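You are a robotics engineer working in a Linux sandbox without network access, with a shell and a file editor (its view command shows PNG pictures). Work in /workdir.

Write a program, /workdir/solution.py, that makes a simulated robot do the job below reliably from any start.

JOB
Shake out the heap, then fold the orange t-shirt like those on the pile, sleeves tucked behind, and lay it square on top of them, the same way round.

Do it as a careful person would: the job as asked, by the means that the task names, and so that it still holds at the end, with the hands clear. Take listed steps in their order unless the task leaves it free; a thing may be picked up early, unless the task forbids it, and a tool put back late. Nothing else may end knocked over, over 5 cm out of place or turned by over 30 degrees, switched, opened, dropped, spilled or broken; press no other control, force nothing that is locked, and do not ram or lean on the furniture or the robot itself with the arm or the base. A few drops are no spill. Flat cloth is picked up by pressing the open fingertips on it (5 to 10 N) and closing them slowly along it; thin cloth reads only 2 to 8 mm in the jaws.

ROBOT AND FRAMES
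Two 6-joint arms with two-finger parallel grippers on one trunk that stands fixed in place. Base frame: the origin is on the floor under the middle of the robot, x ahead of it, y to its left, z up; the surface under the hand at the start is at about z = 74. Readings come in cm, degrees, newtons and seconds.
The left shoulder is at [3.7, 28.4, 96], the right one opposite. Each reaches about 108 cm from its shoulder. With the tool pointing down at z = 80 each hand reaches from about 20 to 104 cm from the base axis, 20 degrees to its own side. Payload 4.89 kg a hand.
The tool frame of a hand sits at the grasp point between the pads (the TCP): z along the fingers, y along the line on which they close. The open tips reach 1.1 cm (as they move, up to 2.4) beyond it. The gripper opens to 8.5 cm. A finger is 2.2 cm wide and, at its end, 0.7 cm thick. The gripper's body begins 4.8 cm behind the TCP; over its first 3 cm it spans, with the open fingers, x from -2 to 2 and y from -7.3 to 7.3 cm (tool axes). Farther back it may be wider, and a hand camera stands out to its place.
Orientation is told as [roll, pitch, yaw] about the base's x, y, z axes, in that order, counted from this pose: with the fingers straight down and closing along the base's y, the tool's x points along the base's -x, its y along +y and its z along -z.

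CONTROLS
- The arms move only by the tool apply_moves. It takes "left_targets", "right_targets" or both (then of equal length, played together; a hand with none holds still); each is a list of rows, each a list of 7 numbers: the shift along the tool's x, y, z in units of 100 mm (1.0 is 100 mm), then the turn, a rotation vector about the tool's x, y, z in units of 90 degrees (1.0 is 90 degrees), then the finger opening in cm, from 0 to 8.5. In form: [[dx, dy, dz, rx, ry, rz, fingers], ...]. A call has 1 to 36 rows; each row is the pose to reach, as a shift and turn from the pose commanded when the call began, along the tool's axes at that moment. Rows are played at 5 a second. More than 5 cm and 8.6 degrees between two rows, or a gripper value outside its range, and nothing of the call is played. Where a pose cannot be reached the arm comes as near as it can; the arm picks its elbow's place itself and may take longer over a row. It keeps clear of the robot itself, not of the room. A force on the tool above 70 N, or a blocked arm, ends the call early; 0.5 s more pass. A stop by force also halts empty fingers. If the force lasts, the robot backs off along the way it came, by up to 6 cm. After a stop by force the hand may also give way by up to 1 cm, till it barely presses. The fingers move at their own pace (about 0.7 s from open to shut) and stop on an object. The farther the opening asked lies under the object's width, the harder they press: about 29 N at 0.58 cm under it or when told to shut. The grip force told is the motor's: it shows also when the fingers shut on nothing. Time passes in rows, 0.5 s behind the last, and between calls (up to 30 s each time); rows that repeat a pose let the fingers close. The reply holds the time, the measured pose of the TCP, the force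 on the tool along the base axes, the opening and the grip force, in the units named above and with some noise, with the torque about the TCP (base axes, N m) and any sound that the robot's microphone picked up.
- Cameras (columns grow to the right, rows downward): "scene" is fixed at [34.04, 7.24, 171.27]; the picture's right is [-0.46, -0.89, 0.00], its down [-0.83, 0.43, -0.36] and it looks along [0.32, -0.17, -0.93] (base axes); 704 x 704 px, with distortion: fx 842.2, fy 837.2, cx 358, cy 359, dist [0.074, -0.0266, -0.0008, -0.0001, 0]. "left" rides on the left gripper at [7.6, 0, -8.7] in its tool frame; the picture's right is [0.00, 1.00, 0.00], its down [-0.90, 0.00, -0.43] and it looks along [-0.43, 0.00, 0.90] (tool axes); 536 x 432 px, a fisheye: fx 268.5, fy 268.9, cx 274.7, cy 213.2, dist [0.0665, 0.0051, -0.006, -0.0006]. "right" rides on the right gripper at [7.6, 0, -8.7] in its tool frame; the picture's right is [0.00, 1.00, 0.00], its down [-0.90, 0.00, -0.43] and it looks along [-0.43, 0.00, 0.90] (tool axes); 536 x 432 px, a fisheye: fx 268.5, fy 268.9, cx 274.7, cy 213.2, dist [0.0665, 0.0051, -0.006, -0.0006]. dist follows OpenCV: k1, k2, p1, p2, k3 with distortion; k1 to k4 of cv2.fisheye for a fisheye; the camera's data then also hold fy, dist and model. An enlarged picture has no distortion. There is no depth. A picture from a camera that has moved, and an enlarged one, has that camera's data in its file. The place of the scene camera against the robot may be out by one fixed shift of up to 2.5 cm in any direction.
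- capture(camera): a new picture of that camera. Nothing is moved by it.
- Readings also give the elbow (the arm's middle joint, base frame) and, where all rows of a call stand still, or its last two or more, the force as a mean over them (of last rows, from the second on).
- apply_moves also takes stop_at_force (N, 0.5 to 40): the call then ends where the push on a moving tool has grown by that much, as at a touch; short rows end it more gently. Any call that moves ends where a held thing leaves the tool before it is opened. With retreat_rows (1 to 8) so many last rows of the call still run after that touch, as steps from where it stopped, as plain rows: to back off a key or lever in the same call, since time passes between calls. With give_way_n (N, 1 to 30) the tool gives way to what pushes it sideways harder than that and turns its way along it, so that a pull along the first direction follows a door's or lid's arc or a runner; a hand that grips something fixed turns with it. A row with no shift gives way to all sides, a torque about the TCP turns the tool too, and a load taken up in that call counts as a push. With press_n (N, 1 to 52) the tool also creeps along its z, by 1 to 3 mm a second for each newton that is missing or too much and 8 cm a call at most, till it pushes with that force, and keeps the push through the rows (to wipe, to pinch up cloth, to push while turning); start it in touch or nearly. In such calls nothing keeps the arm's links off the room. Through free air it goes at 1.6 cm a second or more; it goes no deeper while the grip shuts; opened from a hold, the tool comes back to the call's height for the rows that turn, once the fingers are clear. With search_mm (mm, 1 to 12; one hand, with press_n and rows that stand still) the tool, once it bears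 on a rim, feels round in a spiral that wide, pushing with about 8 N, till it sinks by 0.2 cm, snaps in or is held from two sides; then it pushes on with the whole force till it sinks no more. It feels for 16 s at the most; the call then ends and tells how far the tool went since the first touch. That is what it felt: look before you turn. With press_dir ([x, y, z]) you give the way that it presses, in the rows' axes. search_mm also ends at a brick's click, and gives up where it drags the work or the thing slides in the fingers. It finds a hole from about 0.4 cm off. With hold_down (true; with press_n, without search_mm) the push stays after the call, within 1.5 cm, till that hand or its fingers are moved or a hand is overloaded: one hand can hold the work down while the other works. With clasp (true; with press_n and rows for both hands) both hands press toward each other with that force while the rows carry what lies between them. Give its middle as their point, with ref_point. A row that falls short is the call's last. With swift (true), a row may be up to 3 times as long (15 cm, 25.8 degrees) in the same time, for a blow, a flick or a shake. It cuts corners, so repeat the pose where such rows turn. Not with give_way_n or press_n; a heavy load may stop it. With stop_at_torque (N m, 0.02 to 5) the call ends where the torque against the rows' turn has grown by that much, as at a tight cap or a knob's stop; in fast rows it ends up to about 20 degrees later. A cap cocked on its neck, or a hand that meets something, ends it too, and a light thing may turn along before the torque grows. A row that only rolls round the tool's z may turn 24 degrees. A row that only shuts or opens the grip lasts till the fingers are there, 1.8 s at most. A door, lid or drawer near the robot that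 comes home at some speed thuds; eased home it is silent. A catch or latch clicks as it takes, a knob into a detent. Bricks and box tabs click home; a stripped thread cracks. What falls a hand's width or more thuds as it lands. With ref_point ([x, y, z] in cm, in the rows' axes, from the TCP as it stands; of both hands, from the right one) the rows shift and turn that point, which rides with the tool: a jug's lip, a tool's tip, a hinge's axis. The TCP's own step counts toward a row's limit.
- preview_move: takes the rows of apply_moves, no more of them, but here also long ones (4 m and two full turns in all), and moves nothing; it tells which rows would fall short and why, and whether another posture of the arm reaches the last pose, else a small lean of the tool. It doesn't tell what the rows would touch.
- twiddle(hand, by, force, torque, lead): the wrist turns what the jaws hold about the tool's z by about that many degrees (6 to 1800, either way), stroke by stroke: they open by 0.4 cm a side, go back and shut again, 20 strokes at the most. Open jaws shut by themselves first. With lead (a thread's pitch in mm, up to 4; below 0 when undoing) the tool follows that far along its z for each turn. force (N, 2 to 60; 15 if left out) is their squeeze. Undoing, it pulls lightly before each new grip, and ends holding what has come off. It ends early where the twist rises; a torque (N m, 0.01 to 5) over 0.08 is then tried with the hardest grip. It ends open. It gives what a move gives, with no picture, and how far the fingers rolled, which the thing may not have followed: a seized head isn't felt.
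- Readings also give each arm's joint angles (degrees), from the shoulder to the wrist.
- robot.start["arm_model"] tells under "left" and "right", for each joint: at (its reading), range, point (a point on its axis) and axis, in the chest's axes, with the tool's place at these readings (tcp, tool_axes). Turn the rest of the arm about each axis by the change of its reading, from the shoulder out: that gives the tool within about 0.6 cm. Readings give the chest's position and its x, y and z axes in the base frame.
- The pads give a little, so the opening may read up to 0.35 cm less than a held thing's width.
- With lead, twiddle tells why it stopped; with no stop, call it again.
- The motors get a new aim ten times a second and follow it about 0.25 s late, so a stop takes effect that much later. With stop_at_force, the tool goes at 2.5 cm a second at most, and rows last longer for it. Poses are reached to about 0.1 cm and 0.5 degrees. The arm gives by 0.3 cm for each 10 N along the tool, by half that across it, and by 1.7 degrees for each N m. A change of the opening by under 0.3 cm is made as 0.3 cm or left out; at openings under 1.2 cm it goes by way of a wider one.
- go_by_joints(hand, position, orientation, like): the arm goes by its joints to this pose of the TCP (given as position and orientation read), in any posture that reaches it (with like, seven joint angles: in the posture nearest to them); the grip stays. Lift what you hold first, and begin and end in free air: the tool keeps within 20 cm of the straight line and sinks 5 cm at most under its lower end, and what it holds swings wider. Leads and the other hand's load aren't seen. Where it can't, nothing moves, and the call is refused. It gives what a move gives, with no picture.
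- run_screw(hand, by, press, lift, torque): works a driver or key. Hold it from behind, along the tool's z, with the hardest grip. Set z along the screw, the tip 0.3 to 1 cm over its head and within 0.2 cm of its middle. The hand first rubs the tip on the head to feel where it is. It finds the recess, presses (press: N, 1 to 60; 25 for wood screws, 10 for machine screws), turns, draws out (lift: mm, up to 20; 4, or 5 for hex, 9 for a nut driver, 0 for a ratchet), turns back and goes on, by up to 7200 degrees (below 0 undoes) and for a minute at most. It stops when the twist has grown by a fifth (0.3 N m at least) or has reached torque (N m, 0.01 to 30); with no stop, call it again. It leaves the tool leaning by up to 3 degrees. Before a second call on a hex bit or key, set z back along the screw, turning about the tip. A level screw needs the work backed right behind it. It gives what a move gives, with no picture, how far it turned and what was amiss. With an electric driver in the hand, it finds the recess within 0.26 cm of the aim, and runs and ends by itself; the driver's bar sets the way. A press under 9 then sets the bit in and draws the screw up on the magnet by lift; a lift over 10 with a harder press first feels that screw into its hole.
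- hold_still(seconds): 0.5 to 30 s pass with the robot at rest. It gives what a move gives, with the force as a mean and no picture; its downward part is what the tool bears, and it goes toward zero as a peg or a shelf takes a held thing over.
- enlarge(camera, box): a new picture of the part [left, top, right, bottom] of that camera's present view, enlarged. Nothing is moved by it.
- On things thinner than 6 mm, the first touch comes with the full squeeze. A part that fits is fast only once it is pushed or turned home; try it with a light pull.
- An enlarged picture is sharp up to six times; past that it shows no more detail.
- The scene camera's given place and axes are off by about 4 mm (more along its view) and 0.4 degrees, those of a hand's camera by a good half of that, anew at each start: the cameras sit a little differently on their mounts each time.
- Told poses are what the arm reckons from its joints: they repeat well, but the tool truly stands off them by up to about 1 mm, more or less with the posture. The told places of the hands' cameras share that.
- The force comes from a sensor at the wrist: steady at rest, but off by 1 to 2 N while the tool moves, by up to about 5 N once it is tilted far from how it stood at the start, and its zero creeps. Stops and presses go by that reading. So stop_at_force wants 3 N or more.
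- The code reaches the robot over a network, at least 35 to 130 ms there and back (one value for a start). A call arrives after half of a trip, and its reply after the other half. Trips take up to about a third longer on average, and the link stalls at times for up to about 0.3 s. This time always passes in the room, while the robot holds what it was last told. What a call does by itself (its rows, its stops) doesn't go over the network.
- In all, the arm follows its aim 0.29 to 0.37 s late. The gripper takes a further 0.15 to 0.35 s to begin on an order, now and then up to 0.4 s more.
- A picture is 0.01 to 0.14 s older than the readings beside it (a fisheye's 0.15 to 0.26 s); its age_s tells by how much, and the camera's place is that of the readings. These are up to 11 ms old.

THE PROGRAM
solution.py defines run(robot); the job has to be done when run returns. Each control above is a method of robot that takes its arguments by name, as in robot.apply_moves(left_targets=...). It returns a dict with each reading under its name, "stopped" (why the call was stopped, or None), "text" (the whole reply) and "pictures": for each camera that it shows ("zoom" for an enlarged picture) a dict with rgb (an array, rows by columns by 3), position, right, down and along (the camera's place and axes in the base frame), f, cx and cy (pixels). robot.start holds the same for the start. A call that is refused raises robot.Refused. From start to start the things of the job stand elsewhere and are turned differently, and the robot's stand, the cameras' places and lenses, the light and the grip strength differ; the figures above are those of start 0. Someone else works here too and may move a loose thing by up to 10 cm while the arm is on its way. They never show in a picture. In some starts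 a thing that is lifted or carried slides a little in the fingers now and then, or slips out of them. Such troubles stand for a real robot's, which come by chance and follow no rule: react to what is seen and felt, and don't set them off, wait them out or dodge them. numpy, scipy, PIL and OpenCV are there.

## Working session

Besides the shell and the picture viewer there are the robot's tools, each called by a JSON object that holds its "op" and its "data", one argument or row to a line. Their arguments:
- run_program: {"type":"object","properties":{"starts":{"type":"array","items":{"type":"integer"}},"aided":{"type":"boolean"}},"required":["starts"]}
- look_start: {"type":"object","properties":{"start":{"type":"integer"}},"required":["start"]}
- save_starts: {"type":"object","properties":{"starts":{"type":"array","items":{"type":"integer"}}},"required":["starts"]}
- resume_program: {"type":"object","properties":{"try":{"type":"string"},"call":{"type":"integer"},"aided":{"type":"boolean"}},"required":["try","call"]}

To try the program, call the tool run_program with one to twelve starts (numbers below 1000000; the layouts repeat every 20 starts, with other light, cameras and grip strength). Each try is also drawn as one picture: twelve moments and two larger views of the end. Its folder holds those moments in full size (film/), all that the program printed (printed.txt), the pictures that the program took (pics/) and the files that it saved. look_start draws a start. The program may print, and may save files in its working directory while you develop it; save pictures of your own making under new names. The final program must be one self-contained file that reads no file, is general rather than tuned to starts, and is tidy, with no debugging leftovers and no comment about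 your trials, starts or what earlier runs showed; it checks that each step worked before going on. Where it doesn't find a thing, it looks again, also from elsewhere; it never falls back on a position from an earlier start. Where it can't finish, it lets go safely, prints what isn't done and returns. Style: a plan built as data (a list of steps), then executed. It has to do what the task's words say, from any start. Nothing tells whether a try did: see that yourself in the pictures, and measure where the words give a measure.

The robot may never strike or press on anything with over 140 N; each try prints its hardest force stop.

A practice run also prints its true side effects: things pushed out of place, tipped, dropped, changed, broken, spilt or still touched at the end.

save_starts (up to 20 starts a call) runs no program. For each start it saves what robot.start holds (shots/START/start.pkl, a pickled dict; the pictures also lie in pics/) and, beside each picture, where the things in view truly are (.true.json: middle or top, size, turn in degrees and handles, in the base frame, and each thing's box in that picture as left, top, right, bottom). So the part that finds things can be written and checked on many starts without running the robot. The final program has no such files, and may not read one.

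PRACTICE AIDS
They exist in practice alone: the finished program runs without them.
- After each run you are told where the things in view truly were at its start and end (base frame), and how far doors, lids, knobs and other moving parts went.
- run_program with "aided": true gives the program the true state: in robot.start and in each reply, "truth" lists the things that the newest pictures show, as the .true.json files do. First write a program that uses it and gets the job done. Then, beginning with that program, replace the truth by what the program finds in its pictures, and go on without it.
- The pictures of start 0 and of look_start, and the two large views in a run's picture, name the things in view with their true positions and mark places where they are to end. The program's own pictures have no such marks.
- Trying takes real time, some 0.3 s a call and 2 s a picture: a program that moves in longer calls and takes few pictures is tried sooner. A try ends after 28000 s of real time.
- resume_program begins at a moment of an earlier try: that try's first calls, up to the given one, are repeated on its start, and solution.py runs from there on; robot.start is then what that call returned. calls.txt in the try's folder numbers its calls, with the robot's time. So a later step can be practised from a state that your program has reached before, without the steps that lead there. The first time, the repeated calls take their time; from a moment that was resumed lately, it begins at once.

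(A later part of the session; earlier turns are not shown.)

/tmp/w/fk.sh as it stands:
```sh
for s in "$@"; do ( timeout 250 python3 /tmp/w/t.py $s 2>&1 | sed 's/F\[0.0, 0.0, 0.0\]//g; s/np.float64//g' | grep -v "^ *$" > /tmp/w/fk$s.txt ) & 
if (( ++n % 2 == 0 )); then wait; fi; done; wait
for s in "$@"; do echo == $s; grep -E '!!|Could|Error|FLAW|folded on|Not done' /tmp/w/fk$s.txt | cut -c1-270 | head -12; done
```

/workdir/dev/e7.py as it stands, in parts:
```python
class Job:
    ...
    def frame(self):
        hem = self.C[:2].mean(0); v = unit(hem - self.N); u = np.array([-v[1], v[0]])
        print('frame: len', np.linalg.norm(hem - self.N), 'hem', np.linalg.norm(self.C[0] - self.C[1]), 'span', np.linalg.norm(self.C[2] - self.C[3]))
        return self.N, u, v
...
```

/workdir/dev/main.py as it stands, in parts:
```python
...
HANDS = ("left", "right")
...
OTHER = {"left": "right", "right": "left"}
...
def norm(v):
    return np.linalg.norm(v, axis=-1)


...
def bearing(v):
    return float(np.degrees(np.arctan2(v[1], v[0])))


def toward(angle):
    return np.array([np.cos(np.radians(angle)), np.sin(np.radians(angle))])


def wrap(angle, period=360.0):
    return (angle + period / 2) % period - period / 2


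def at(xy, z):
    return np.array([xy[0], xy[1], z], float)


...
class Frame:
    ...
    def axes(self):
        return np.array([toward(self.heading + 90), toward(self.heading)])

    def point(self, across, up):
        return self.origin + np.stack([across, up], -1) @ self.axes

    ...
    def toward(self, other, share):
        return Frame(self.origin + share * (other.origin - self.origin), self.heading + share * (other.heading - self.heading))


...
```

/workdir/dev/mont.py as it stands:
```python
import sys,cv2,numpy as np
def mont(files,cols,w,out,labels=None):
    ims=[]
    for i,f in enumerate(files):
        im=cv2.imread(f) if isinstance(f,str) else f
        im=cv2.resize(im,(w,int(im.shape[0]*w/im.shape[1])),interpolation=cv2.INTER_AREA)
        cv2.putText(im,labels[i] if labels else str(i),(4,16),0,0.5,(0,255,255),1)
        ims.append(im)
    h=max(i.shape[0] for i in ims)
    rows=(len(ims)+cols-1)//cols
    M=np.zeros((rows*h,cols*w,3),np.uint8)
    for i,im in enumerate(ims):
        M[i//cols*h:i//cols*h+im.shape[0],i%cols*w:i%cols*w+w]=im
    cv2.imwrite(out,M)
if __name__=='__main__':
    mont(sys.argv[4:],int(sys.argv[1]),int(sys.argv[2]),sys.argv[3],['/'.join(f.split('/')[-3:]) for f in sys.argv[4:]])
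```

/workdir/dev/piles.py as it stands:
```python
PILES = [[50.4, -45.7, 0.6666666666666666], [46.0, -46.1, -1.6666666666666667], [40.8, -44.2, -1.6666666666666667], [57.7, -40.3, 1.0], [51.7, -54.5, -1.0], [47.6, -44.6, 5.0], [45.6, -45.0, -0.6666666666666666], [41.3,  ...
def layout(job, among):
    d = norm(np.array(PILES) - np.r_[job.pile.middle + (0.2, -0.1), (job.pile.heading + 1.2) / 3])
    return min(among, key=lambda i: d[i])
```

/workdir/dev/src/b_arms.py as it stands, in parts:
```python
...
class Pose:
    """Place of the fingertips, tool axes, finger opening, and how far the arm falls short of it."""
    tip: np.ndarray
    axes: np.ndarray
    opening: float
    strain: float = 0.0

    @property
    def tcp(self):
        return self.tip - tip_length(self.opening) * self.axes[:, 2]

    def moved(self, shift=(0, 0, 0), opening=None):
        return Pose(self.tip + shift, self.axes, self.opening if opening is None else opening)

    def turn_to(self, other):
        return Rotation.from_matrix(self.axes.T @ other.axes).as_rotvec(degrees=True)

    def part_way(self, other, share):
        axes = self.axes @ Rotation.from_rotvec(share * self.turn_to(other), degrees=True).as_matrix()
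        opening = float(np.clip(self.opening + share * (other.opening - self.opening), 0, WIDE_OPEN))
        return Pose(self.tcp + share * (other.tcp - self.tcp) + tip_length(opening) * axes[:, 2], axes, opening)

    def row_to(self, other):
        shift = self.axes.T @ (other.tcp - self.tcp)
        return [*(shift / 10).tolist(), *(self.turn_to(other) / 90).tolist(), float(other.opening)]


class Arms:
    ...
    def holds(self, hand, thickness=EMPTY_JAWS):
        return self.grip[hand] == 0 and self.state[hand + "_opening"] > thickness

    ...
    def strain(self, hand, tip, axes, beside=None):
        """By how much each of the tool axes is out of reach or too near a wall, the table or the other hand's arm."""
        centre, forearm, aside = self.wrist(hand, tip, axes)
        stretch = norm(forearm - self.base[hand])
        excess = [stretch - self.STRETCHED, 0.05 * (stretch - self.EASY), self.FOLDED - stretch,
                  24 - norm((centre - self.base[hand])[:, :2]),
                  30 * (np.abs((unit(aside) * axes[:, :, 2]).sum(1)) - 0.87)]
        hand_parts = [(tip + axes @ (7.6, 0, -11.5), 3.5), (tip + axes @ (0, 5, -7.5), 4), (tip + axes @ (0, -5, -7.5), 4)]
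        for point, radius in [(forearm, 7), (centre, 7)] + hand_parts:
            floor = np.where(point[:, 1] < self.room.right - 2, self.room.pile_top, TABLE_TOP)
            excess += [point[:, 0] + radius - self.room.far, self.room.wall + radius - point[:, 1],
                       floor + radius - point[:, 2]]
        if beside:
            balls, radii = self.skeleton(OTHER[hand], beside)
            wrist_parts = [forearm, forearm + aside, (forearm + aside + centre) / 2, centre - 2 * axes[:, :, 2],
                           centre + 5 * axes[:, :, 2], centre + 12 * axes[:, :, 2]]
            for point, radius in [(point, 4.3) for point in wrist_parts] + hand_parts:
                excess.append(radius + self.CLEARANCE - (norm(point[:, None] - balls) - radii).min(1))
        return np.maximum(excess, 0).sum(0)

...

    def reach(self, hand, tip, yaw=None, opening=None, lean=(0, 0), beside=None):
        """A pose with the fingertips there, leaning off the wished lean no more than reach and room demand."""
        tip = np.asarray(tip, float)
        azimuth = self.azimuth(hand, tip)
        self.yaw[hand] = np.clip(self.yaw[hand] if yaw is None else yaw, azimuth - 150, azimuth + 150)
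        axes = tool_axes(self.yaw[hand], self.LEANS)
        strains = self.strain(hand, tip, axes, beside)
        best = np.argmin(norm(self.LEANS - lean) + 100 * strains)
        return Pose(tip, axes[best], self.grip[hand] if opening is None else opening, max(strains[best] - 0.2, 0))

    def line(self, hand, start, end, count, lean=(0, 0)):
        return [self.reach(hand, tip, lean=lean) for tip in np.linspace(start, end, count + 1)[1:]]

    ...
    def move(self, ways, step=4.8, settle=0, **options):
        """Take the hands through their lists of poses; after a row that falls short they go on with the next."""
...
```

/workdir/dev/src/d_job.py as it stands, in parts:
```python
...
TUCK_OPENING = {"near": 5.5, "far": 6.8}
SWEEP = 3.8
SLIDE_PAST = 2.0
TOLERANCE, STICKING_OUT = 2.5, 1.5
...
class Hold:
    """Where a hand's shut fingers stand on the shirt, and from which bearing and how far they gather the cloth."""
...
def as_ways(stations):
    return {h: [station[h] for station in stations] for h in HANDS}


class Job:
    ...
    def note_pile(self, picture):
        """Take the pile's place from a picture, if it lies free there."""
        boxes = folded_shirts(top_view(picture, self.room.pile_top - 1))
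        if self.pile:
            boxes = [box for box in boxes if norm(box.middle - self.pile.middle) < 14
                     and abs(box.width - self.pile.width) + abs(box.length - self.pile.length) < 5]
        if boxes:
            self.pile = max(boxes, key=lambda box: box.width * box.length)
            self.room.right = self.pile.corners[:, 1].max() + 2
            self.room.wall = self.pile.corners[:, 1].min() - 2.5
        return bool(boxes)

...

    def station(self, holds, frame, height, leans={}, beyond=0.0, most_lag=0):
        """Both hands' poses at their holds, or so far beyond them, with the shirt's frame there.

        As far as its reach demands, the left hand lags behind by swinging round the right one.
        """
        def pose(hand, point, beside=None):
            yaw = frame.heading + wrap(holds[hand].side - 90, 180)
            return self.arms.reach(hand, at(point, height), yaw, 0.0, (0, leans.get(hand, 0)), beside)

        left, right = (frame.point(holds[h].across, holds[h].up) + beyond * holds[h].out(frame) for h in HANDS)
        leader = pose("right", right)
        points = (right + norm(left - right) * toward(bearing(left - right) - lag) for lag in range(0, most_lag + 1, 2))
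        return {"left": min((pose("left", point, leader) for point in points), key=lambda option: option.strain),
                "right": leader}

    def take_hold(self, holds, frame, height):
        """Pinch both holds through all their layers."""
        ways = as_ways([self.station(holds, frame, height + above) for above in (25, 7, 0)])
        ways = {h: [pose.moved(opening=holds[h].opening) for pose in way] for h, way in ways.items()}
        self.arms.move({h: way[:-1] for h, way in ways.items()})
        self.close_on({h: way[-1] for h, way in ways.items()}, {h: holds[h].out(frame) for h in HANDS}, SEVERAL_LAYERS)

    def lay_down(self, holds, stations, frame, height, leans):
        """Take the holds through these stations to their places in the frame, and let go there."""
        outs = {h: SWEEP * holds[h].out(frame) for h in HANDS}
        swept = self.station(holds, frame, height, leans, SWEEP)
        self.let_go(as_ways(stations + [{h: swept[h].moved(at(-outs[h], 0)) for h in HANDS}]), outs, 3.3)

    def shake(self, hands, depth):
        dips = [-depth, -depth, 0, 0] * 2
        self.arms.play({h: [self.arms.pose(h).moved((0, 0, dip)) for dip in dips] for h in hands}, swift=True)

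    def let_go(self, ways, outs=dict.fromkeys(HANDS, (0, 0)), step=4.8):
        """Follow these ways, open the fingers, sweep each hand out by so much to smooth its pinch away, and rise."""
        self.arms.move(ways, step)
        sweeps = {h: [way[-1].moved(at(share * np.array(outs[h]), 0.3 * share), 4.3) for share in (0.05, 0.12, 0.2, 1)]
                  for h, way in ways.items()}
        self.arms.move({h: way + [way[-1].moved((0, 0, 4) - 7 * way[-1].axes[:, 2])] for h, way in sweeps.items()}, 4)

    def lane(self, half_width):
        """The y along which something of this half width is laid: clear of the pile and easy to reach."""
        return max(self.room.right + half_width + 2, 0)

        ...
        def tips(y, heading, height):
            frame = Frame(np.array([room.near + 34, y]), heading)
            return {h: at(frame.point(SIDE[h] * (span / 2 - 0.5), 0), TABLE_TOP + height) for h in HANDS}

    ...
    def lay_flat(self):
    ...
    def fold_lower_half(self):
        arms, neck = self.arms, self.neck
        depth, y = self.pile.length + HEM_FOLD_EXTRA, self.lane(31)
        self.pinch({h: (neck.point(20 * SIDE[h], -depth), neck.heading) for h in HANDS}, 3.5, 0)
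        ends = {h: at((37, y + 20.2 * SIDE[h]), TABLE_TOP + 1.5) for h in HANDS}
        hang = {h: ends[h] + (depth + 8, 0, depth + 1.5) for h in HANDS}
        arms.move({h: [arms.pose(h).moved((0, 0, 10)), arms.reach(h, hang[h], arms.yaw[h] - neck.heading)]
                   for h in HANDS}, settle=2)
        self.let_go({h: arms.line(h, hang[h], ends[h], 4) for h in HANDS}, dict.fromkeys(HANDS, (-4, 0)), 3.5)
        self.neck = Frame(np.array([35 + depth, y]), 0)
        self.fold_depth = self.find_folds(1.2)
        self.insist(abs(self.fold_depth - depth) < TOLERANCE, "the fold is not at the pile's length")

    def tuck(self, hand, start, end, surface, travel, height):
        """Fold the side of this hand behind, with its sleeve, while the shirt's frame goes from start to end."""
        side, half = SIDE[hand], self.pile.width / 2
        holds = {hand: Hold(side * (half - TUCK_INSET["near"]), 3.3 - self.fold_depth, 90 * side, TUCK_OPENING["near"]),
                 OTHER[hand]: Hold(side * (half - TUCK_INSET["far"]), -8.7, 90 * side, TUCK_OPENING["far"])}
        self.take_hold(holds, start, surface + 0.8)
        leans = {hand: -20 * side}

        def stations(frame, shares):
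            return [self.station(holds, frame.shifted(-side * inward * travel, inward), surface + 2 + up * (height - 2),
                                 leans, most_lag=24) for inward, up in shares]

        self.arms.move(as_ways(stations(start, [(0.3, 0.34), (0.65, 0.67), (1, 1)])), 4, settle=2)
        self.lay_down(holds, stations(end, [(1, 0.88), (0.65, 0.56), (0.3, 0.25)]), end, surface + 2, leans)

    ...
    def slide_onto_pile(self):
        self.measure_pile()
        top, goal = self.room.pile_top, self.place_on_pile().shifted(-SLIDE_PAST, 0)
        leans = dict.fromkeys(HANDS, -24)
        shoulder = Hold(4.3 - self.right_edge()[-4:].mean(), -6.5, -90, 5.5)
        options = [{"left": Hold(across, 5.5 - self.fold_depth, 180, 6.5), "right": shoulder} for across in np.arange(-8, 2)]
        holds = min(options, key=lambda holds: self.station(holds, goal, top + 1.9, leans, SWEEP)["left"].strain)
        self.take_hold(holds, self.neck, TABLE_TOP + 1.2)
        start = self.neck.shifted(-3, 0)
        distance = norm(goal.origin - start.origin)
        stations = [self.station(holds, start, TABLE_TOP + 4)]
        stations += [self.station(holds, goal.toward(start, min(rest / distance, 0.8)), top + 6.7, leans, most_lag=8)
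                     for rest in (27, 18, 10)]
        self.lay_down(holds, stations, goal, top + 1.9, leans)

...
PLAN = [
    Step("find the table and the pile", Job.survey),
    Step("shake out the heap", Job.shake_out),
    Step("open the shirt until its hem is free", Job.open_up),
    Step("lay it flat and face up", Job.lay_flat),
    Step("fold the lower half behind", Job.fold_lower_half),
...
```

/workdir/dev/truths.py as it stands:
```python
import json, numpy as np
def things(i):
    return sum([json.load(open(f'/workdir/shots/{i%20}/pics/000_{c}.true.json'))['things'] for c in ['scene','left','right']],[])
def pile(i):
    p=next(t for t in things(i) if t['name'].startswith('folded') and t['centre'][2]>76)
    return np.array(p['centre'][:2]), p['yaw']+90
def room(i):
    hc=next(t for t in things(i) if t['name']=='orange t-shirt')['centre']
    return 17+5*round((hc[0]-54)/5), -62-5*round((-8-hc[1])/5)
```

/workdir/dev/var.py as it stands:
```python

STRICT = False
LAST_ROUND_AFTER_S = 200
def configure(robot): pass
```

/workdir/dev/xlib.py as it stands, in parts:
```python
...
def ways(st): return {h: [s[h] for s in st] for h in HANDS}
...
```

```bash
cd /workdir; python3 - <<'EOF'
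p='dev/src/d_job.py'; s=open(p).read()
def rep(a,b,n=1):
    global s
    assert s.count(a)>=1,a
    s=s.replace(a,b) if n==0 else s.replace(a,b,n)
def cut(a,b,new):
    global s
    i=s.index(a); j=s.index(b,i); s=s[:i]+new+s[j:]
cut('    def let_go(self','    def lane','''    def let_go(self, ways, swept=None, step=4.8):
        """Follow these ways, open the fingers, sweep on to those poses to smooth the pinches away, and back off."""
        self.arms.move(ways, step)
        sweeps = {h: [way[-1].part_way(swept[h] if swept else way[-1], share).moved((0, 0, 0.3 * share), 4.3)
                      for share in (0.05, 0.12, 0.2, 1)] for h, way in ways.items()}
        self.arms.move({h: way + [way[-1].moved((0, 0, 4) - 7 * way[-1].axes[:, 2])] for h, way in sweeps.items()}, 4)

''')
cut('    def lay_down(self','    def shake(self','''    def landing(self, holds, frame, height, leans):
        """The stations at which the holds are let go, and at which their sweeps end."""
        return [self.station(holds, frame, height, leans, swept) for swept in (False, True)]

''')
cut('    def station(self','    def take_hold','''    def station(self, holds, frame, height, leans=None, swept=False, most_lag=0):
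        """Both hands' poses at their holds with the shirt's frame there, leaning so along y or else with level tips.

        As far as its reach demands, the left hand lags behind by swinging round the right one.
        """
        def pose(hand, point, beside=None):
            yaw = frame.heading + wrap(holds[hand].side - 45, 180) - 45
            return self.arms.reach(hand, at(point, height), yaw, 0.0, (0, leans[hand] if leans else 0), beside, not leans)

        left, right = (frame.point(holds[h].across, holds[h].up) + swept * holds[h].sweep * holds[h].out(frame)
                       for h in HANDS)
        leader = pose("right", right)
        points = (right + norm(left - right) * toward(bearing(left - right) - lag) for lag in range(0, most_lag + 1, 2))
        return {"left": min((pose("left", point, leader) for point in points), key=lambda option: option.strain),
                "right": leader}

''')
rep('''    opening: float

    def out''','''    opening: float
    sweep: float = 3.8

    def out''')
rep('SWEEP = 3.8\n','NEAR_SIDE = 90\n')
rep('''        self.let_go({h: arms.line(h, hang[h], ends[h], 4) for h in HANDS}, dict.fromkeys(HANDS, (-4, 0)), 3.5)''',
'''        ways = {h: arms.line(h, hang[h], ends[h], 4) for h in HANDS}
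        self.let_go(ways, {h: way[-1].moved((-4, 0, 0)) for h, way in ways.items()}, 3.5)''')
rep('''        self.take_hold(holds, start, surface + 0.8)
        leans = {hand: -20 * side}''','''        if hand == "left" and NEAR_SIDE == 150:
            holds[hand] = Hold(half - 2, 5.5 - self.fold_depth, 150, 6)
        self.take_hold(holds, start, surface + 0.8)
        leans = {hand: -20 * side, OTHER[hand]: 0}''')
rep('''        self.lay_down(holds, stations(end, [(1, 0.88), (0.65, 0.56), (0.3, 0.25)]), end, surface + 2, leans)''',
'''        last, swept = self.landing(holds, end, surface + 2, leans)
        self.let_go(as_ways(stations(end, [(1, 0.88), (0.65, 0.56), (0.3, 0.25)]) + [last]), swept, 3.5)''')
rep('''self.station(holds, goal, top + 1.9, leans, SWEEP)["left"].strain)''','''sum(s["left"].strain for s in self.landing(holds, goal, top + 1.9, leans)))''')
rep('''-6.5, -90, 5.5)''','''-6.5, -90, 5.5, 1.8)''')
rep('''        self.lay_down(holds, stations, goal, top + 1.9, leans)''','''        last, swept = self.landing(holds, goal, top + 1.9, leans)
        self.let_go(as_ways(stations + [last]), swept, 3.2)''')
open(p,'w').write(s)
p='dev/src/b_arms.py'; s=open(p).read()
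rep("(tip + axes @ (0, 5, -7.5), 4), (tip + axes @ (0, -5, -7.5), 4)]","(tip + axes @ (0, 4.5, -8), 3), (tip + axes @ (0, -4.5, -8), 3)]")
rep("lean=(0, 0), beside=None):","lean=(0, 0), beside=None, level=False):")
rep("+ 100 * strains)","+ 100 * strains + 150 * level * np.abs(axes[:, 2, 1]))")
open(p,'w').write(s)
EOF
sh dev/build.sh; bash /tmp/w/fk.sh 0 19 16 4 2 3 7 13; echo "NEAR_SIDE = 150" >> dev/var.py;  sh dev/build.sh; bash /tmp/w/fk.sh 0 19 16 4 2 3 7 13; grep -h -A4 'STEP tuck the left' /tmp/w/fk{19,7,13}.txt >/dev/null;  grep -h '#109' /tmp/w/fk{19,16,7,13,2}.txt | cut -c1-200
```

```text
== 0
   #104 rows 7 t 239.4 +2.1 real 0 L [32.2, -51.5, 91.9] [4, -32, -91] o4.30  R [61.6, -54.3, 91.9] [-32, 0, 0] o4.30    !! WALL r3 right body 0.4
The shirt lies folded on the pile.
== 19
   #104 rows 7 t 241.8 +2.1 real 0 L [27.3, -56.6, 90.2] [-11, -48, -85] o4.30  R [55.0, -68.9, 92.2] [-28, 0, 0] o4.30    !! WALL r3 right body 0.7 !! ARMS r5 w2-sh 1.4
   #110 rows 11 t 258.3 +2.9 real 0 L [30.3, -62.2, 99.9] [-64, 6, -4] o0.70  R [54.2, -70.3, 101.2] [-12, 0, 0] o0.70    !! WALL r8 right body 0.6
   #111 rows 11 t 261.2 +2.9 real 0 L [28.7, -48.9, 82.0] [-24, 12, -3] o0.70  R [53.2, -51.2, 82.3] [0, 0, 0] o0.70    !! WALL r0 right body 0.9
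The shirt lies folded on the pile.
== 16
   #104 rows 8 t 241.6 +2.3 real 0 L [27.7, -56.3, 90.1] [-9, -49, -92] o4.30  R [53.9, -69.1, 92.5] [-24, -2, -5] o4.30    !! WALL r4 right body 0.5
   #110 rows 12 t 258.3 +3.1 real 0 L [29.1, -62.5, 99.6] [-72, 0, -6] o0.70  R [53.2, -70.0, 101.3] [-8, -1, -6] o0.70    !! WALL r9 right body 0.5
   #111 rows 11 t 261.2 +2.9 real 0 L [29.9, -45.8, 82.0] [-25, 5, -7] o0.70  R [54.3, -50.6, 82.3] [0, 0, -6] o0.70    !! WALL r0 right body 0.8
The shirt lies folded on the pile.
== 4
   #104 rows 7 t 241.4 +2.1 real 0 L [32.3, -55.2, 90.6] [15, -43, -101] o4.30  R [61.7, -65.1, 92.5] [-24, -2, -5] o4.30    !! ARMS r6 w2-upper 1.9
   #105 rows 22 t 246.5 +5.1 real 0 L [42.0, 18.0, 136.0] [0, 0, 0] o8.50  R [55.7, -48.1, 136.0] [0, 8, 0] o8.50    !! ARMS r0 w2-upper 1.6
The shirt lies folded on the pile.
== 2
   #111 rows 10 t 255.6 +2.7 real 0 L [27.0, -31.6, 82.0] [-22, 13, -10] o0.70  R [51.0, -36.7, 82.3] [0, 0, -7] o0.70    !! ARMS r1 w3-w2 1.5
The shirt lies folded on the pile.
== 3
The shirt lies folded on the pile.
== 7
   #104 rows 8 t 239.4 +2.3 real 0 L [25.7, -52.6, 90.6] [-20, -41, -87] o4.30  R [51.3, -59.9, 92.5] [-24, -2, -5] o4.30    !! WALL r4 right body -0.4
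   #107 rows 18 t 248.6 +4.3 real 0 L [27.2, -38.4, 87.3] [-27, 21, -10] o5.50  R [51.2, -42.7, 87.3] [0, 0, -5] o6.80    !! ARMS r15 w3-w2 1.6
   #110 rows 11 t 255.3 +2.9 real 0 L [26.2, -56.2, 100.7] [-41, 8, -8] o0.70  R [50.2, -60.7, 101.2] [-11, -9, -4] o0.70    !! WALL r8 right body 0.3
The shirt lies folded on the pile.
== 13
   #104 rows 7 t 239.6 +2.1 real 0 L [25.8, -48.3, 91.2] [-18, -36, -85] o4.30  R [52.2, -52.6, 92.2] [-28, 0, -1] o4.30    !! ARMS r6 w3-w2 1.2
   #107 rows 18 t 248.8 +4.3 real 0 L [26.3, -33.5, 87.4] [-25, 19, -5] o5.50  R [50.6, -36.0, 87.3] [0, 0, -1] o6.80    !! ARMS r15 w3-w2 1.4
   #111 rows 10 t 258.2 +2.7 real 0 L [26.3, -32.2, 82.0] [-25, 15, -4] o0.70  R [50.6, -34.9, 82.3] [0, 0, -1] o0.70    !! ARMS r1 w3-w2 1.6
The shirt lies folded on the pile.
== 0
   #104 rows 7 t 239.4 +2.1 real 0 L [32.2, -51.5, 91.9] [4, -32, -91] o4.30  R [61.6, -54.3, 91.9] [-32, 0, 0] o4.30    !! WALL r3 right body 0.4
The shirt lies folded on the pile.
== 19
   #104 rows 7 t 241.8 +2.1 real 0 L [27.3, -56.6, 90.2] [-11, -48, -85] o4.30  R [55.0, -68.9, 92.2] [-28, 0, 0] o4.30    !! WALL r3 right body 0.7 !! ARMS r5 w2-sh 1.4
   #110 rows 11 t 258.3 +2.9 real 0 L [31.9, -62.7, 99.6] [59, -53, -152] o0.70  R [54.2, -70.3, 101.2] [-12, 0, 0] o0.70    !! WALL r8 right body 0.6
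The shirt lies folded on the pile.
== 16
   #104 rows 8 t 241.6 +2.3 real 0 L [27.7, -56.3, 90.1] [-9, -49, -92] o4.30  R [53.9, -69.1, 92.5] [-24, -2, -5] o4.30    !! WALL r4 right body 0.5
   #110 rows 11 t 258.1 +2.9 real 0 L [31.1, -62.4, 99.9] [48, -49, -149] o0.70  R [53.2, -70.0, 101.3] [-8, -1, -6] o0.70    !! WALL r8 right body 0.5
The shirt lies folded on the pile.
== 4
   #104 rows 7 t 241.4 +2.1 real 0 L [32.3, -55.2, 90.6] [15, -43, -101] o4.30  R [61.7, -65.1, 92.5] [-24, -2, -5] o4.30    !! ARMS r6 w2-upper 1.9
   #105 rows 22 t 246.5 +5.1 real 0 L [42.0, 18.0, 136.0] [0, 0, 0] o8.50  R [55.7, -48.1, 136.0] [0, 8, 0] o8.50    !! ARMS r0 w2-upper 1.6
   #107 rows 20 t 251.2 +4.7 real 0 L [39.1, -43.1, 87.5] [2, -3, -125] o6.00  R [61.6, -47.9, 87.3] [0, 0, -5] o6.80    !! ARMS r17 w3-w2 1.9
The shirt lies folded on the pile.
== 2
The shirt lies folded on the pile.
== 3
The shirt lies folded on the pile.
== 7
   #104 rows 8 t 239.4 +2.3 real 0 L [25.7, -52.6, 90.6] [-20, -41, -87] o4.30  R [51.3, -59.9, 92.5] [-24, -2, -5] o4.30    !! WALL r4 right body -0.4
   #110 rows 11 t 255.7 +2.9 real 0 L [28.4, -55.0, 100.7] [19, -37, -131] o0.70  R [50.2, -60.7, 101.2] [-11, -9, -4] o0.70    !! WALL r8 right body 0.3
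The shirt lies folded on the pile.
== 13
   #104 rows 7 t 239.6 +2.1 real 0 L [25.8, -48.3, 91.2] [-18, -36, -85] o4.30  R [52.2, -52.6, 92.2] [-28, 0, -1] o4.30    !! ARMS r6 w3-w2 1.2
The shirt lies folded on the pile.
   #109 rows 8 t 255.4 +2.3 real 0 L [30.7, -48.9, 80.7] [3, -21, -121] o0.70  R [53.3, -52.3, 80.8] [0, 0, 0] o0.70  {'press_n': 7}  
   #109 rows 8 t 255.2 +2.3 real 0 L [32.0, -46.2, 80.7] [3, -18, -126] o0.70  R [54.2, -51.9, 80.8] [0, 0, -6] o0.70  {'press_n': 7}  
   #109 rows 8 t 252.8 +2.3 real 0 L [29.0, -37.4, 80.7] [3, -18, -125] o0.70  R [51.3, -42.7, 80.8] [0, 0, -5] o0.70  {'press_n': 7}  
   #109 rows 8 t 252.8 +2.3 real 0 L [27.8, -32.6, 80.8] [4, -7, -121] o0.70  R [50.7, -36.0, 80.8] [0, 0, -1] o0.70  {'press_n': 7}  
   #109 rows 8 t 250.6 +2.3 real 0 L [28.7, -32.2, 80.8] [2, -9, -127] o0.70  R [50.9, -37.9, 80.8] [0, 0, -7] o0.70  {'press_n': 7}  
```

```bash
cd /workdir; sed -i 's/self.pile.corners\[:, 1\].min() - 2.5/self.pile.corners[:, 1].min() - 2/' dev/src/d_job.py
python3 - <<'EOF'
p='dev/src/d_job.py'; s=open(p).read()
a='''    def lay_flat(self):
        for _ in range(5):'''
assert a in s
open(p,'w').write(s)
EOF
( cat dev/piles.py; cat <<'EOF'

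STRICT = False
LAST_ROUND_AFTER_S = 200
def configure(robot): pass
_survey = PLAN[0].action
def survey(job):
    global NEAR_SIDE
    _survey(job)
    k = layout(job, [0, 2, 3, 4, 5, 7, 9, 12, 13, 14, 16, 19])
    NEAR_SIDE = 150 if k in (0, 2, 4, 7, 13, 19) else 90
    print('VARIANT', k, NEAR_SIDE)
PLAN[0].action = survey
EOF
) > dev/var.py; sh dev/build.sh; bash /tmp/w/fk.sh 7 9; grep VARIANT /tmp/w/fk[79].txt
```

```text
== 7
   #104 rows 8 t 239.4 +2.3 real 0 L [25.7, -52.6, 90.6] [-20, -41, -87] o4.30  R [51.3, -59.9, 92.5] [-24, -2, -5] o4.30    !! WALL r4 right body -0.4
   #110 rows 11 t 255.7 +2.9 real 0 L [28.4, -55.0, 100.7] [19, -37, -131] o0.70  R [50.2, -60.7, 101.2] [-11, -9, -4] o0.70    !! WALL r8 right body 0.3
The shirt lies folded on the pile.
== 9
   #107 rows 20 t 249.0 +4.7 real 0 L [26.9, -36.7, 87.0] [-30, 38, -12] o5.50  R [50.6, -39.7, 87.3] [0, 0, -2] o6.80    !! ARMS r16 w3-w2 -0.6
   #110 rows 11 t 255.9 +2.9 real 0 L [26.5, -54.3, 100.4] [-49, 9, -6] o0.70  R [50.6, -57.5, 101.2] [-16, -8, -1] o0.70    !! ARMS r4 w3-w2 1.9
The shirt lies folded on the pile.
/tmp/w/fk7.txt:VARIANT 7 150
/tmp/w/fk9.txt:VARIANT 9 90
```

{"op": "run_program", "data": {
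  "starts": [40,42,43,44,45,47,49,52,53,54,56,59],
  "aided": true
}}

```text
start 40: the program ran to its end; ended at 456 s after 193 calls; force stops 0; side effects: none; picture: runs/024_start40/film.png
truly, at the start (base frame, cm): orange t-shirt middle [58.2, -6.7, 78.4], its own corners (two of the hem, then the upper outer ends) [[48.8, -7.6, 74.4], [59.2, -4.9, 74.2], [50.1, -19.3, 75.2], [51.3, -0.8, 74.1]], the middle of its top edge [69.1, -9.9, 74.5], 12% lying open; folded orange t-shirt middle [50.4, -45.7, 76.9], turned -88.0 degrees; folded orange t-shirt middle [52.0, -45.1, 74.9], turned -90.0 degrees; white shirt tub middle [88.6, -44.2, 78.2], turned -90.0 degrees
truly, at the end (base frame, cm): orange t-shirt middle [48.7, -45.7, 79.4], its own corners (two of the hem, then the upper outer ends) [[63.0, -46.6, 78.1], [62.5, -48.6, 78.1], [54.1, -38.7, 78.0], [55.0, -49.4, 79.0]], the middle of its top edge [66.0, -44.7, 78.1], 26% lying open

start 42: the program ran to its end; ended at 288 s after 127 calls; force stops 0; side effects: none; picture: runs/024_start42/film.png
truly, at the start (base frame, cm): orange t-shirt middle [53.2, -14.2, 79.4], its own corners (two of the hem, then the upper outer ends) [[45.0, -10.2, 74.2], [47.5, -12.0, 74.2], [44.4, -19.0, 76.6], [45.5, -18.3, 74.1]], the middle of its top edge [56.2, -15.1, 82.7], 10% lying open; white shirt tub middle [80.3, -47.9, 78.2], turned -88.0 degrees; folded orange t-shirt middle [40.8, -44.2, 76.9], turned -95.0 degrees; folded orange t-shirt middle [42.5, -44.5, 74.9], turned -98.0 degrees
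truly, at the end (base frame, cm): orange t-shirt middle [39.9, -44.9, 79.2], its own corners (two of the hem, then the upper outer ends) [[53.4, -47.4, 78.1], [52.1, -51.4, 78.1], [45.6, -39.7, 78.0], [45.0, -47.6, 78.4]], the middle of its top edge [57.7, -46.0, 78.1], 27% lying open

start 43: the program ran to its end; ended at 423 s after 183 calls; force stops 0; side effects: none; picture: runs/024_start43/film.png
truly, at the start (base frame, cm): orange t-shirt middle [63.2, -6.7, 78.4], its own corners (two of the hem, then the upper outer ends) [[53.8, -7.6, 74.4], [64.2, -4.9, 74.2], [55.1, -19.3, 75.2], [56.3, -0.8, 74.1]], the middle of its top edge [74.1, -9.9, 74.5], 12% lying open; folded orange t-shirt middle [57.7, -40.3, 76.9], turned -87.0 degrees; folded orange t-shirt middle [59.2, -39.6, 74.9], turned -90.0 degrees
truly, at the end (base frame, cm): orange t-shirt middle [56.7, -41.7, 79.2], its own corners (two of the hem, then the upper outer ends) [[68.3, -41.0, 78.7], [66.3, -44.4, 79.1], [63.6, -32.9, 78.1], [63.0, -45.7, 78.8]], the middle of its top edge [75.3, -39.4, 78.2], 27% lying open

start 44: the program ran to its end; ended at 263 s after 117 calls; force stops 0; side effects: none; picture: runs/024_start44/film.png
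truly, at the start (base frame, cm): orange t-shirt middle [64.8, -23.8, 79.4], its own corners (two of the hem, then the upper outer ends) [[73.0, -27.7, 74.2], [70.5, -25.9, 74.2], [73.6, -18.9, 76.6], [72.5, -19.7, 74.1]], the middle of its top edge [61.8, -22.8, 82.7], 10% lying open; folded orange t-shirt middle [51.7, -54.5, 76.9], turned -93.0 degrees; folded orange t-shirt middle [53.4, -54.7, 74.9], turned -96.0 degrees
truly, at the end (base frame, cm): orange t-shirt middle [48.8, -56.3, 79.6], its own corners (two of the hem, then the upper outer ends) [[50.0, -46.6, 78.1], [61.4, -60.8, 78.5], [55.1, -49.4, 78.7], [56.2, -54.7, 79.6]], the middle of its top edge [66.5, -55.5, 78.1], 26% lying open

start 45: the program ran to its end; ended at 323 s after 139 calls; force stops 0; side effects: none; picture: runs/024_start45/film.png
truly, at the start (base frame, cm): orange t-shirt middle [59.8, -13.8, 79.4], its own corners (two of the hem, then the upper outer ends) [[68.0, -17.8, 74.2], [65.5, -16.0, 74.2], [68.6, -9.0, 76.6], [67.5, -9.7, 74.1]], the middle of its top edge [56.8, -12.8, 82.7], 10% lying open; folded orange t-shirt middle [47.6, -44.6, 76.9], turned -75.0 degrees; folded orange t-shirt middle [48.8, -43.5, 74.9], turned -78.0 degrees
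truly, at the end (base frame, cm): orange t-shirt middle [47.1, -47.3, 79.4], its own corners (two of the hem, then the upper outer ends) [[46.1, -41.7, 79.0], [56.0, -48.1, 79.5], [53.7, -39.6, 78.0], [54.4, -44.9, 80.0]], the middle of its top edge [64.1, -40.7, 78.1], 29% lying open

start 47: the program ran to its end; ended at 296 s after 127 calls; force stops 0; side effects: none; picture: runs/024_start47/film.png
truly, at the start (base frame, cm): orange t-shirt middle [53.2, -14.2, 79.4], its own corners (two of the hem, then the upper outer ends) [[45.0, -10.2, 74.2], [47.5, -12.0, 74.2], [44.4, -19.0, 76.6], [45.5, -18.3, 74.1]], the middle of its top edge [56.2, -15.1, 82.7], 10% lying open; white shirt tub middle [79.2, -49.5, 78.2], turned -88.0 degrees; folded orange t-shirt middle [41.3, -49.3, 76.9], turned -93.0 degrees; folded orange t-shirt middle [43.0, -49.3, 74.9], turned -95.0 degrees
truly, at the end (base frame, cm): orange t-shirt middle [40.2, -50.1, 79.2], its own corners (two of the hem, then the upper outer ends) [[52.4, -51.3, 78.0], [52.6, -54.8, 78.1], [43.9, -46.2, 79.3], [47.6, -47.6, 78.0]], the middle of its top edge [57.8, -50.1, 78.1], 28% lying open

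start 49: the program ran to its end; ended at 631 s after 275 calls; force stops 0; side effects: none; picture: runs/024_start49/film.png
truly, at the start (base frame, cm): orange t-shirt middle [54.8, -13.8, 79.4], its own corners (two of the hem, then the upper outer ends) [[63.0, -17.7, 74.2], [60.5, -15.9, 74.2], [63.6, -8.9, 76.6], [62.5, -9.7, 74.1]], the middle of its top edge [51.8, -12.8, 82.7], 10% lying open; white shirt tub middle [80.8, -49.4, 78.2], turned -82.0 degrees; folded orange t-shirt middle [41.1, -46.8, 76.9], turned -90.0 degrees; folded orange t-shirt middle [42.8, -46.4, 74.9], turned -93.0 degrees
truly, at the end (base frame, cm): orange t-shirt middle [40.4, -48.6, 79.3], its own corners (two of the hem, then the upper outer ends) [[50.5, -48.2, 78.6], [48.9, -52.9, 79.4], [48.8, -43.3, 78.8], [47.6, -49.5, 78.4]], the middle of its top edge [59.7, -47.9, 78.1], 28% lying open

start 52: the program ran to its end; ended at 329 s after 141 calls; force stops 0; side effects: none; picture: runs/024_start52/film.png
truly, at the start (base frame, cm): orange t-shirt middle [58.3, -19.2, 79.4], its own corners (two of the hem, then the upper outer ends) [[50.0, -15.2, 74.2], [52.5, -17.0, 74.2], [49.4, -24.0, 76.6], [50.5, -23.3, 74.1]], the middle of its top edge [61.2, -20.1, 82.7], 10% lying open; folded orange t-shirt middle [45.6, -52.0, 76.9], turned -98.0 degrees; folded orange t-shirt middle [47.2, -52.0, 74.9], turned -101.0 degrees
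truly, at the end (base frame, cm): orange t-shirt middle [44.6, -54.4, 79.2], its own corners (two of the hem, then the upper outer ends) [[57.0, -53.0, 78.1], [54.0, -59.2, 78.5], [52.7, -48.4, 78.0], [49.0, -57.1, 78.9]], the middle of its top edge [63.0, -56.4, 78.3], 29% lying open

start 53: the program ran to its end; ended at 366 s after 159 calls; force stops 0; side effects: none; picture: runs/024_start53/film.png
truly, at the start (base frame, cm): orange t-shirt middle [53.2, -6.7, 78.4], its own corners (two of the hem, then the upper outer ends) [[43.8, -7.5, 74.4], [54.2, -4.9, 74.2], [45.2, -19.3, 75.2], [46.3, -0.8, 74.1]], the middle of its top edge [64.1, -9.9, 74.5], 12% lying open; folded orange t-shirt middle [41.2, -43.3, 76.9], turned -89.0 degrees; folded orange t-shirt middle [43.0, -42.8, 74.9], turned -91.0 degrees; white shirt tub middle [82.9, -43.9, 78.2], turned -84.0 degrees
truly, at the end (base frame, cm): orange t-shirt middle [39.1, -44.4, 79.3], its own corners (two of the hem, then the upper outer ends) [[50.1, -45.5, 78.8], [53.2, -47.7, 78.5], [44.8, -37.2, 78.0], [44.1, -44.4, 79.4]], the middle of its top edge [57.0, -43.3, 78.1], 27% lying open

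start 54: the program ran to its end; ended at 302 s after 127 calls; force stops 0; side effects: none; picture: runs/024_start54/film.png
truly, at the start (base frame, cm): orange t-shirt middle [53.2, -9.2, 79.4], its own corners (two of the hem, then the upper outer ends) [[45.0, -5.2, 74.2], [47.5, -7.0, 74.2], [44.4, -14.0, 76.6], [45.5, -13.3, 74.1]], the middle of its top edge [56.2, -10.1, 82.7], 10% lying open; folded orange t-shirt middle [41.9, -42.1, 76.9], turned -88.0 degrees; folded orange t-shirt middle [43.6, -41.5, 74.9], turned -91.0 degrees; white shirt tub middle [84.0, -41.6, 78.2], turned -86.0 degrees
truly, at the end (base frame, cm): orange t-shirt middle [41.3, -44.0, 79.1], its own corners (two of the hem, then the upper outer ends) [[54.7, -43.6, 78.1], [55.9, -49.0, 78.0], [47.2, -37.9, 78.0], [46.8, -46.5, 78.4]], the middle of its top edge [59.0, -41.4, 78.7], 27% lying open

start 56: the program ran to its end; ended at 291 s after 130 calls; force stops 0; side effects: none; picture: runs/024_start56/film.png
truly, at the start (base frame, cm): orange t-shirt middle [53.3, -24.2, 79.4], its own corners (two of the hem, then the upper outer ends) [[45.0, -20.2, 74.2], [47.5, -22.0, 74.2], [44.4, -29.0, 76.6], [45.5, -28.3, 74.1]], the middle of its top edge [56.2, -25.1, 82.7], 10% lying open; folded orange t-shirt middle [44.2, -58.3, 76.9], turned -94.0 degrees; folded orange t-shirt middle [45.8, -58.4, 74.9], turned -96.0 degrees
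truly, at the end (base frame, cm): orange t-shirt middle [43.3, -59.4, 79.9], its own corners (two of the hem, then the upper outer ends) [[52.6, -58.7, 80.2], [58.6, -66.5, 78.7], [50.1, -60.7, 79.6], [44.5, -58.1, 78.8]], the middle of its top edge [59.9, -58.2, 78.5], 24% lying open

start 59: the program ran to its end; ended at 270 s after 120 calls; force stops 0; side effects: none; picture: runs/024_start59/film.png
truly, at the start (base frame, cm): orange t-shirt middle [53.2, -21.7, 78.4], its own corners (two of the hem, then the upper outer ends) [[43.8, -22.5, 74.4], [54.3, -19.9, 74.2], [45.2, -34.3, 75.2], [46.3, -15.8, 74.1]], the middle of its top edge [64.1, -24.9, 74.5], 12% lying open; folded orange t-shirt middle [43.8, -59.8, 76.9], turned -88.0 degrees; folded orange t-shirt middle [45.4, -59.2, 74.9], turned -90.0 degrees; white shirt tub middle [83.6, -57.9, 78.2], turned -94.0 degrees
truly, at the end (base frame, cm): orange t-shirt middle [43.4, -56.3, 80.2], its own corners (two of the hem, then the upper outer ends) [[32.3, -44.9, 74.2], [35.5, -49.5, 79.9], [61.4, -53.8, 78.3], [53.0, -58.3, 78.4]], the middle of its top edge [62.8, -57.6, 78.0], 24% lying open
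```

```bash
cd /workdir; cat > /tmp/w/sum.sh <<'EOF'
cd /workdir; for d in $(ls -d runs/$1_* | sort -t t -k3 -n); do echo "== $(basename $d) $(grep -E '^LOOK|TURN' $d/printed.txt | awk '{ if ($1=="LOOK") printf "%s:%d ", substr($3,1,2), $7; else printf "[T] " }' | cut -c1-230)"; grep -E "${2:-VARIANT|ONPILE|FLAW|Could|While|Error|Not done}" $d/printed.txt | cut -c1-200; done
EOF
sh /tmp/w/sum.sh 024; cat > /tmp/w/last.sh <<'EOF'
cd /workdir; python3 /tmp/w/fin.py ${4:-6} ${5:-330} ${3:-/tmp/w/a.png} $(for d in $(ls -d runs/$1_* | sort -t t -k3 -n); do ls $d/look*.pkl | tail -${2:-1} | head -1; done)
EOF
sh /tmp/w/last.sh 024 1 /tmp/w/a.png 4 440;  sh /tmp/w/last.sh 024 2 /tmp/w/b.png
```

```text
== 024_start40 sh:413 sh:898 sh:933 op:2342 sh:730 sh:1060 sh:945 op:2112 op:2432 la:2907 [T] la:1470 la:2865 fo:1694 tu:1286 fi:1152 fi:906 
VARIANT 0 150
Could not open the shirt until its hem is free: stopped in row 10 (right hand): the held thing left the tool; the commanded pose is now the measured one
ONPILE neck [-1.58 -0.72] mid [-1.55 -0.72] turn -0.1 over 7.0
ONPILE neck [ 0.08 -0.43] mid [-0.35 -0.42] turn 1.4 over 0.3
== 024_start42 sh:385 sh:831 sh:979 op:2466 la:3001 [T] la:1330 la:3085 fo:1793 tu:1372 fi:1198 fi:951 
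VARIANT 2 150
ONPILE neck [-2.47  0.03] mid [-1.87  0.04] turn -1.9 over 7.0
ONPILE neck [-0.68  0.44] mid [-0.43  0.45] turn -0.8 over 1.2
== 024_start43 sh:434 sh:781 sh:916 op:2126 op:2623 la:2654 sh:2654 sh:897 sh:1071 op:2003 op:2541 la:2953 fo:1761 tu:1326 fi:1181 fi:972 
VARIANT 3 90
Could not lay it flat and face up: the shirt does not lie flat and face up
ONPILE neck [-0.88  0.3 ] mid [-1.26  0.31] turn 1.2 over 7.0
ONPILE neck [-0.52  0.57] mid [-1.2   0.58] turn 2.2 over 1.4
== 024_start44 sh:389 sh:873 sh:975 op:2278 op:2644 la:3039 fo:1727 tu:1350 fi:1173 fi:941 
VARIANT 4 150
ONPILE neck [-2.35 -1.57] mid [-1.43 -1.54] turn -2.9 over 7.0
ONPILE neck [-1.71 -1.61] mid [-0.98 -1.6 ] turn -2.3 over 1.5
== 024_start45 sh:370 sh:911 sh:973 op:1931 op:2679 la:3055 [T] la:1429 la:2802 fo:1749 tu:1311 fi:1191 fi:1017 
VARIANT 5 90
ONPILE neck [-2.72 -0.38] mid [-1.91 -0.36] turn -2.6 over 7.0
ONPILE neck [-0.16  0.62] mid [-0.88  0.63] turn 2.3 over 5.1
FLAW cloth hangs 5.1 cm over the pile's edges
== 024_start47 sh:385 sh:956 sh:991 op:2357 la:2924 [T] la:1476 la:2878 fo:1680 tu:1298 fi:1211 fi:998 
VARIANT 7 150
ONPILE neck [-2.13 -0.4 ] mid [-1.88 -0.4 ] turn -0.8 over 7.0
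ONPILE neck [0.01 0.25] mid [-0.46  0.25] turn 1.5 over 2.5
FLAW cloth hangs 2.5 cm over the pile's edges
== 024_start49 sh:363 sh:1021 sh:867 op:1950 op:2606 la:2858 [T] la:1418 la:2899 fo:1774 tu:1368 fi:1242 sh:250 sh:733 sh:986 op:2299 op:2520 la:3007 [T] la:1465 la:2815 fo:1813 tu:1358 fi:1215 fi:995 
VARIANT 9 90
ONPILE neck [-2.29 -0.43] mid [-1.57 -0.41] turn -2.3 over 7.0
Could not tuck the left side and sleeve behind and lay the shirt down: the arms cannot follow their way
ONPILE neck [-2.09  0.1 ] mid [-1.08  0.13] turn -3.2 over 7.0
ONPILE neck [-1.84  0.79] mid [-1.8   0.79] turn -0.1 over 2.2
== 024_start52 sh:389 sh:885 sh:1077 op:2334 la:2266 la:2089 la:2593 la:2986 fo:1764 tu:1334 fi:1237 fi:1003 
VARIANT 12 90
ONPILE neck [-1.65 -0.09] mid [-0.83 -0.07] turn -2.6 over 7.0
ONPILE neck [-0.65  0.55] mid [-1.04  0.56] turn 1.3 over 3.0
FLAW cloth hangs 3.0 cm over the pile's edges
== 024_start53 sh:407 sh:931 sh:1026 op:2052 op:2740 sh:2737 sh:1033 sh:968 op:2447 la:2942 fo:1721 tu:1356 fi:1202 fi:972 
VARIANT 13 150
Could not lay it flat and face up: the shirt does not lie flat and face up
ONPILE neck [-2.   -1.46] mid [-1.87 -1.46] turn -0.4 over 6.9
ONPILE neck [ 0.58 -1.1 ] mid [-0.36 -1.08] turn 3.0 over 2.4
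== 024_start54 sh:383 sh:799 sh:967 op:2451 la:2941 [T] la:1397 la:3072 fo:1744 tu:1332 fi:1178 fi:953 
VARIANT 14 90
ONPILE neck [-2.59 -0.18] mid [-1.78 -0.17] turn -2.6 over 7.0
ONPILE neck [-0.13  0.84] mid [-0.91  0.86] turn 2.5 over 4.5
FLAW cloth hangs 4.5 cm over the pile's edges
== 024_start56 sh:402 sh:913 sh:1043 op:2408 la:3094 [T] la:1525 la:3031 fo:1807 tu:1400 fi:1157 fi:941 
VARIANT 16 90
ONPILE neck [-2.97 -1.32] mid [-3.03 -1.32] turn 0.2 over 7.0
ONPILE neck [1.5  0.01] mid [-1.28  0.22] turn 8.9 over 3.9
FLAW the shirt lies 4.1 cm off the pile's edges
FLAW cloth hangs 3.9 cm over the pile's edges
== 024_start59 sh:422 sh:1058 sh:1012 op:1437 la:2691 la:2779 fo:1743 tu:1468 fi:1191 fi:1037 
VARIANT 19 150
FLAW the fold is not at the pile's length
ONPILE neck [ 0.37 -0.79] mid [-1.04 -0.74] turn 4.5 over 7.0
ONPILE neck [4.56 0.31] mid [0.13 0.87] turn 14.3 over 3.4
FLAW the shirt lies 5.3 cm off the pile's edges
FLAW cloth hangs 3.4 cm over the pile's edges
```

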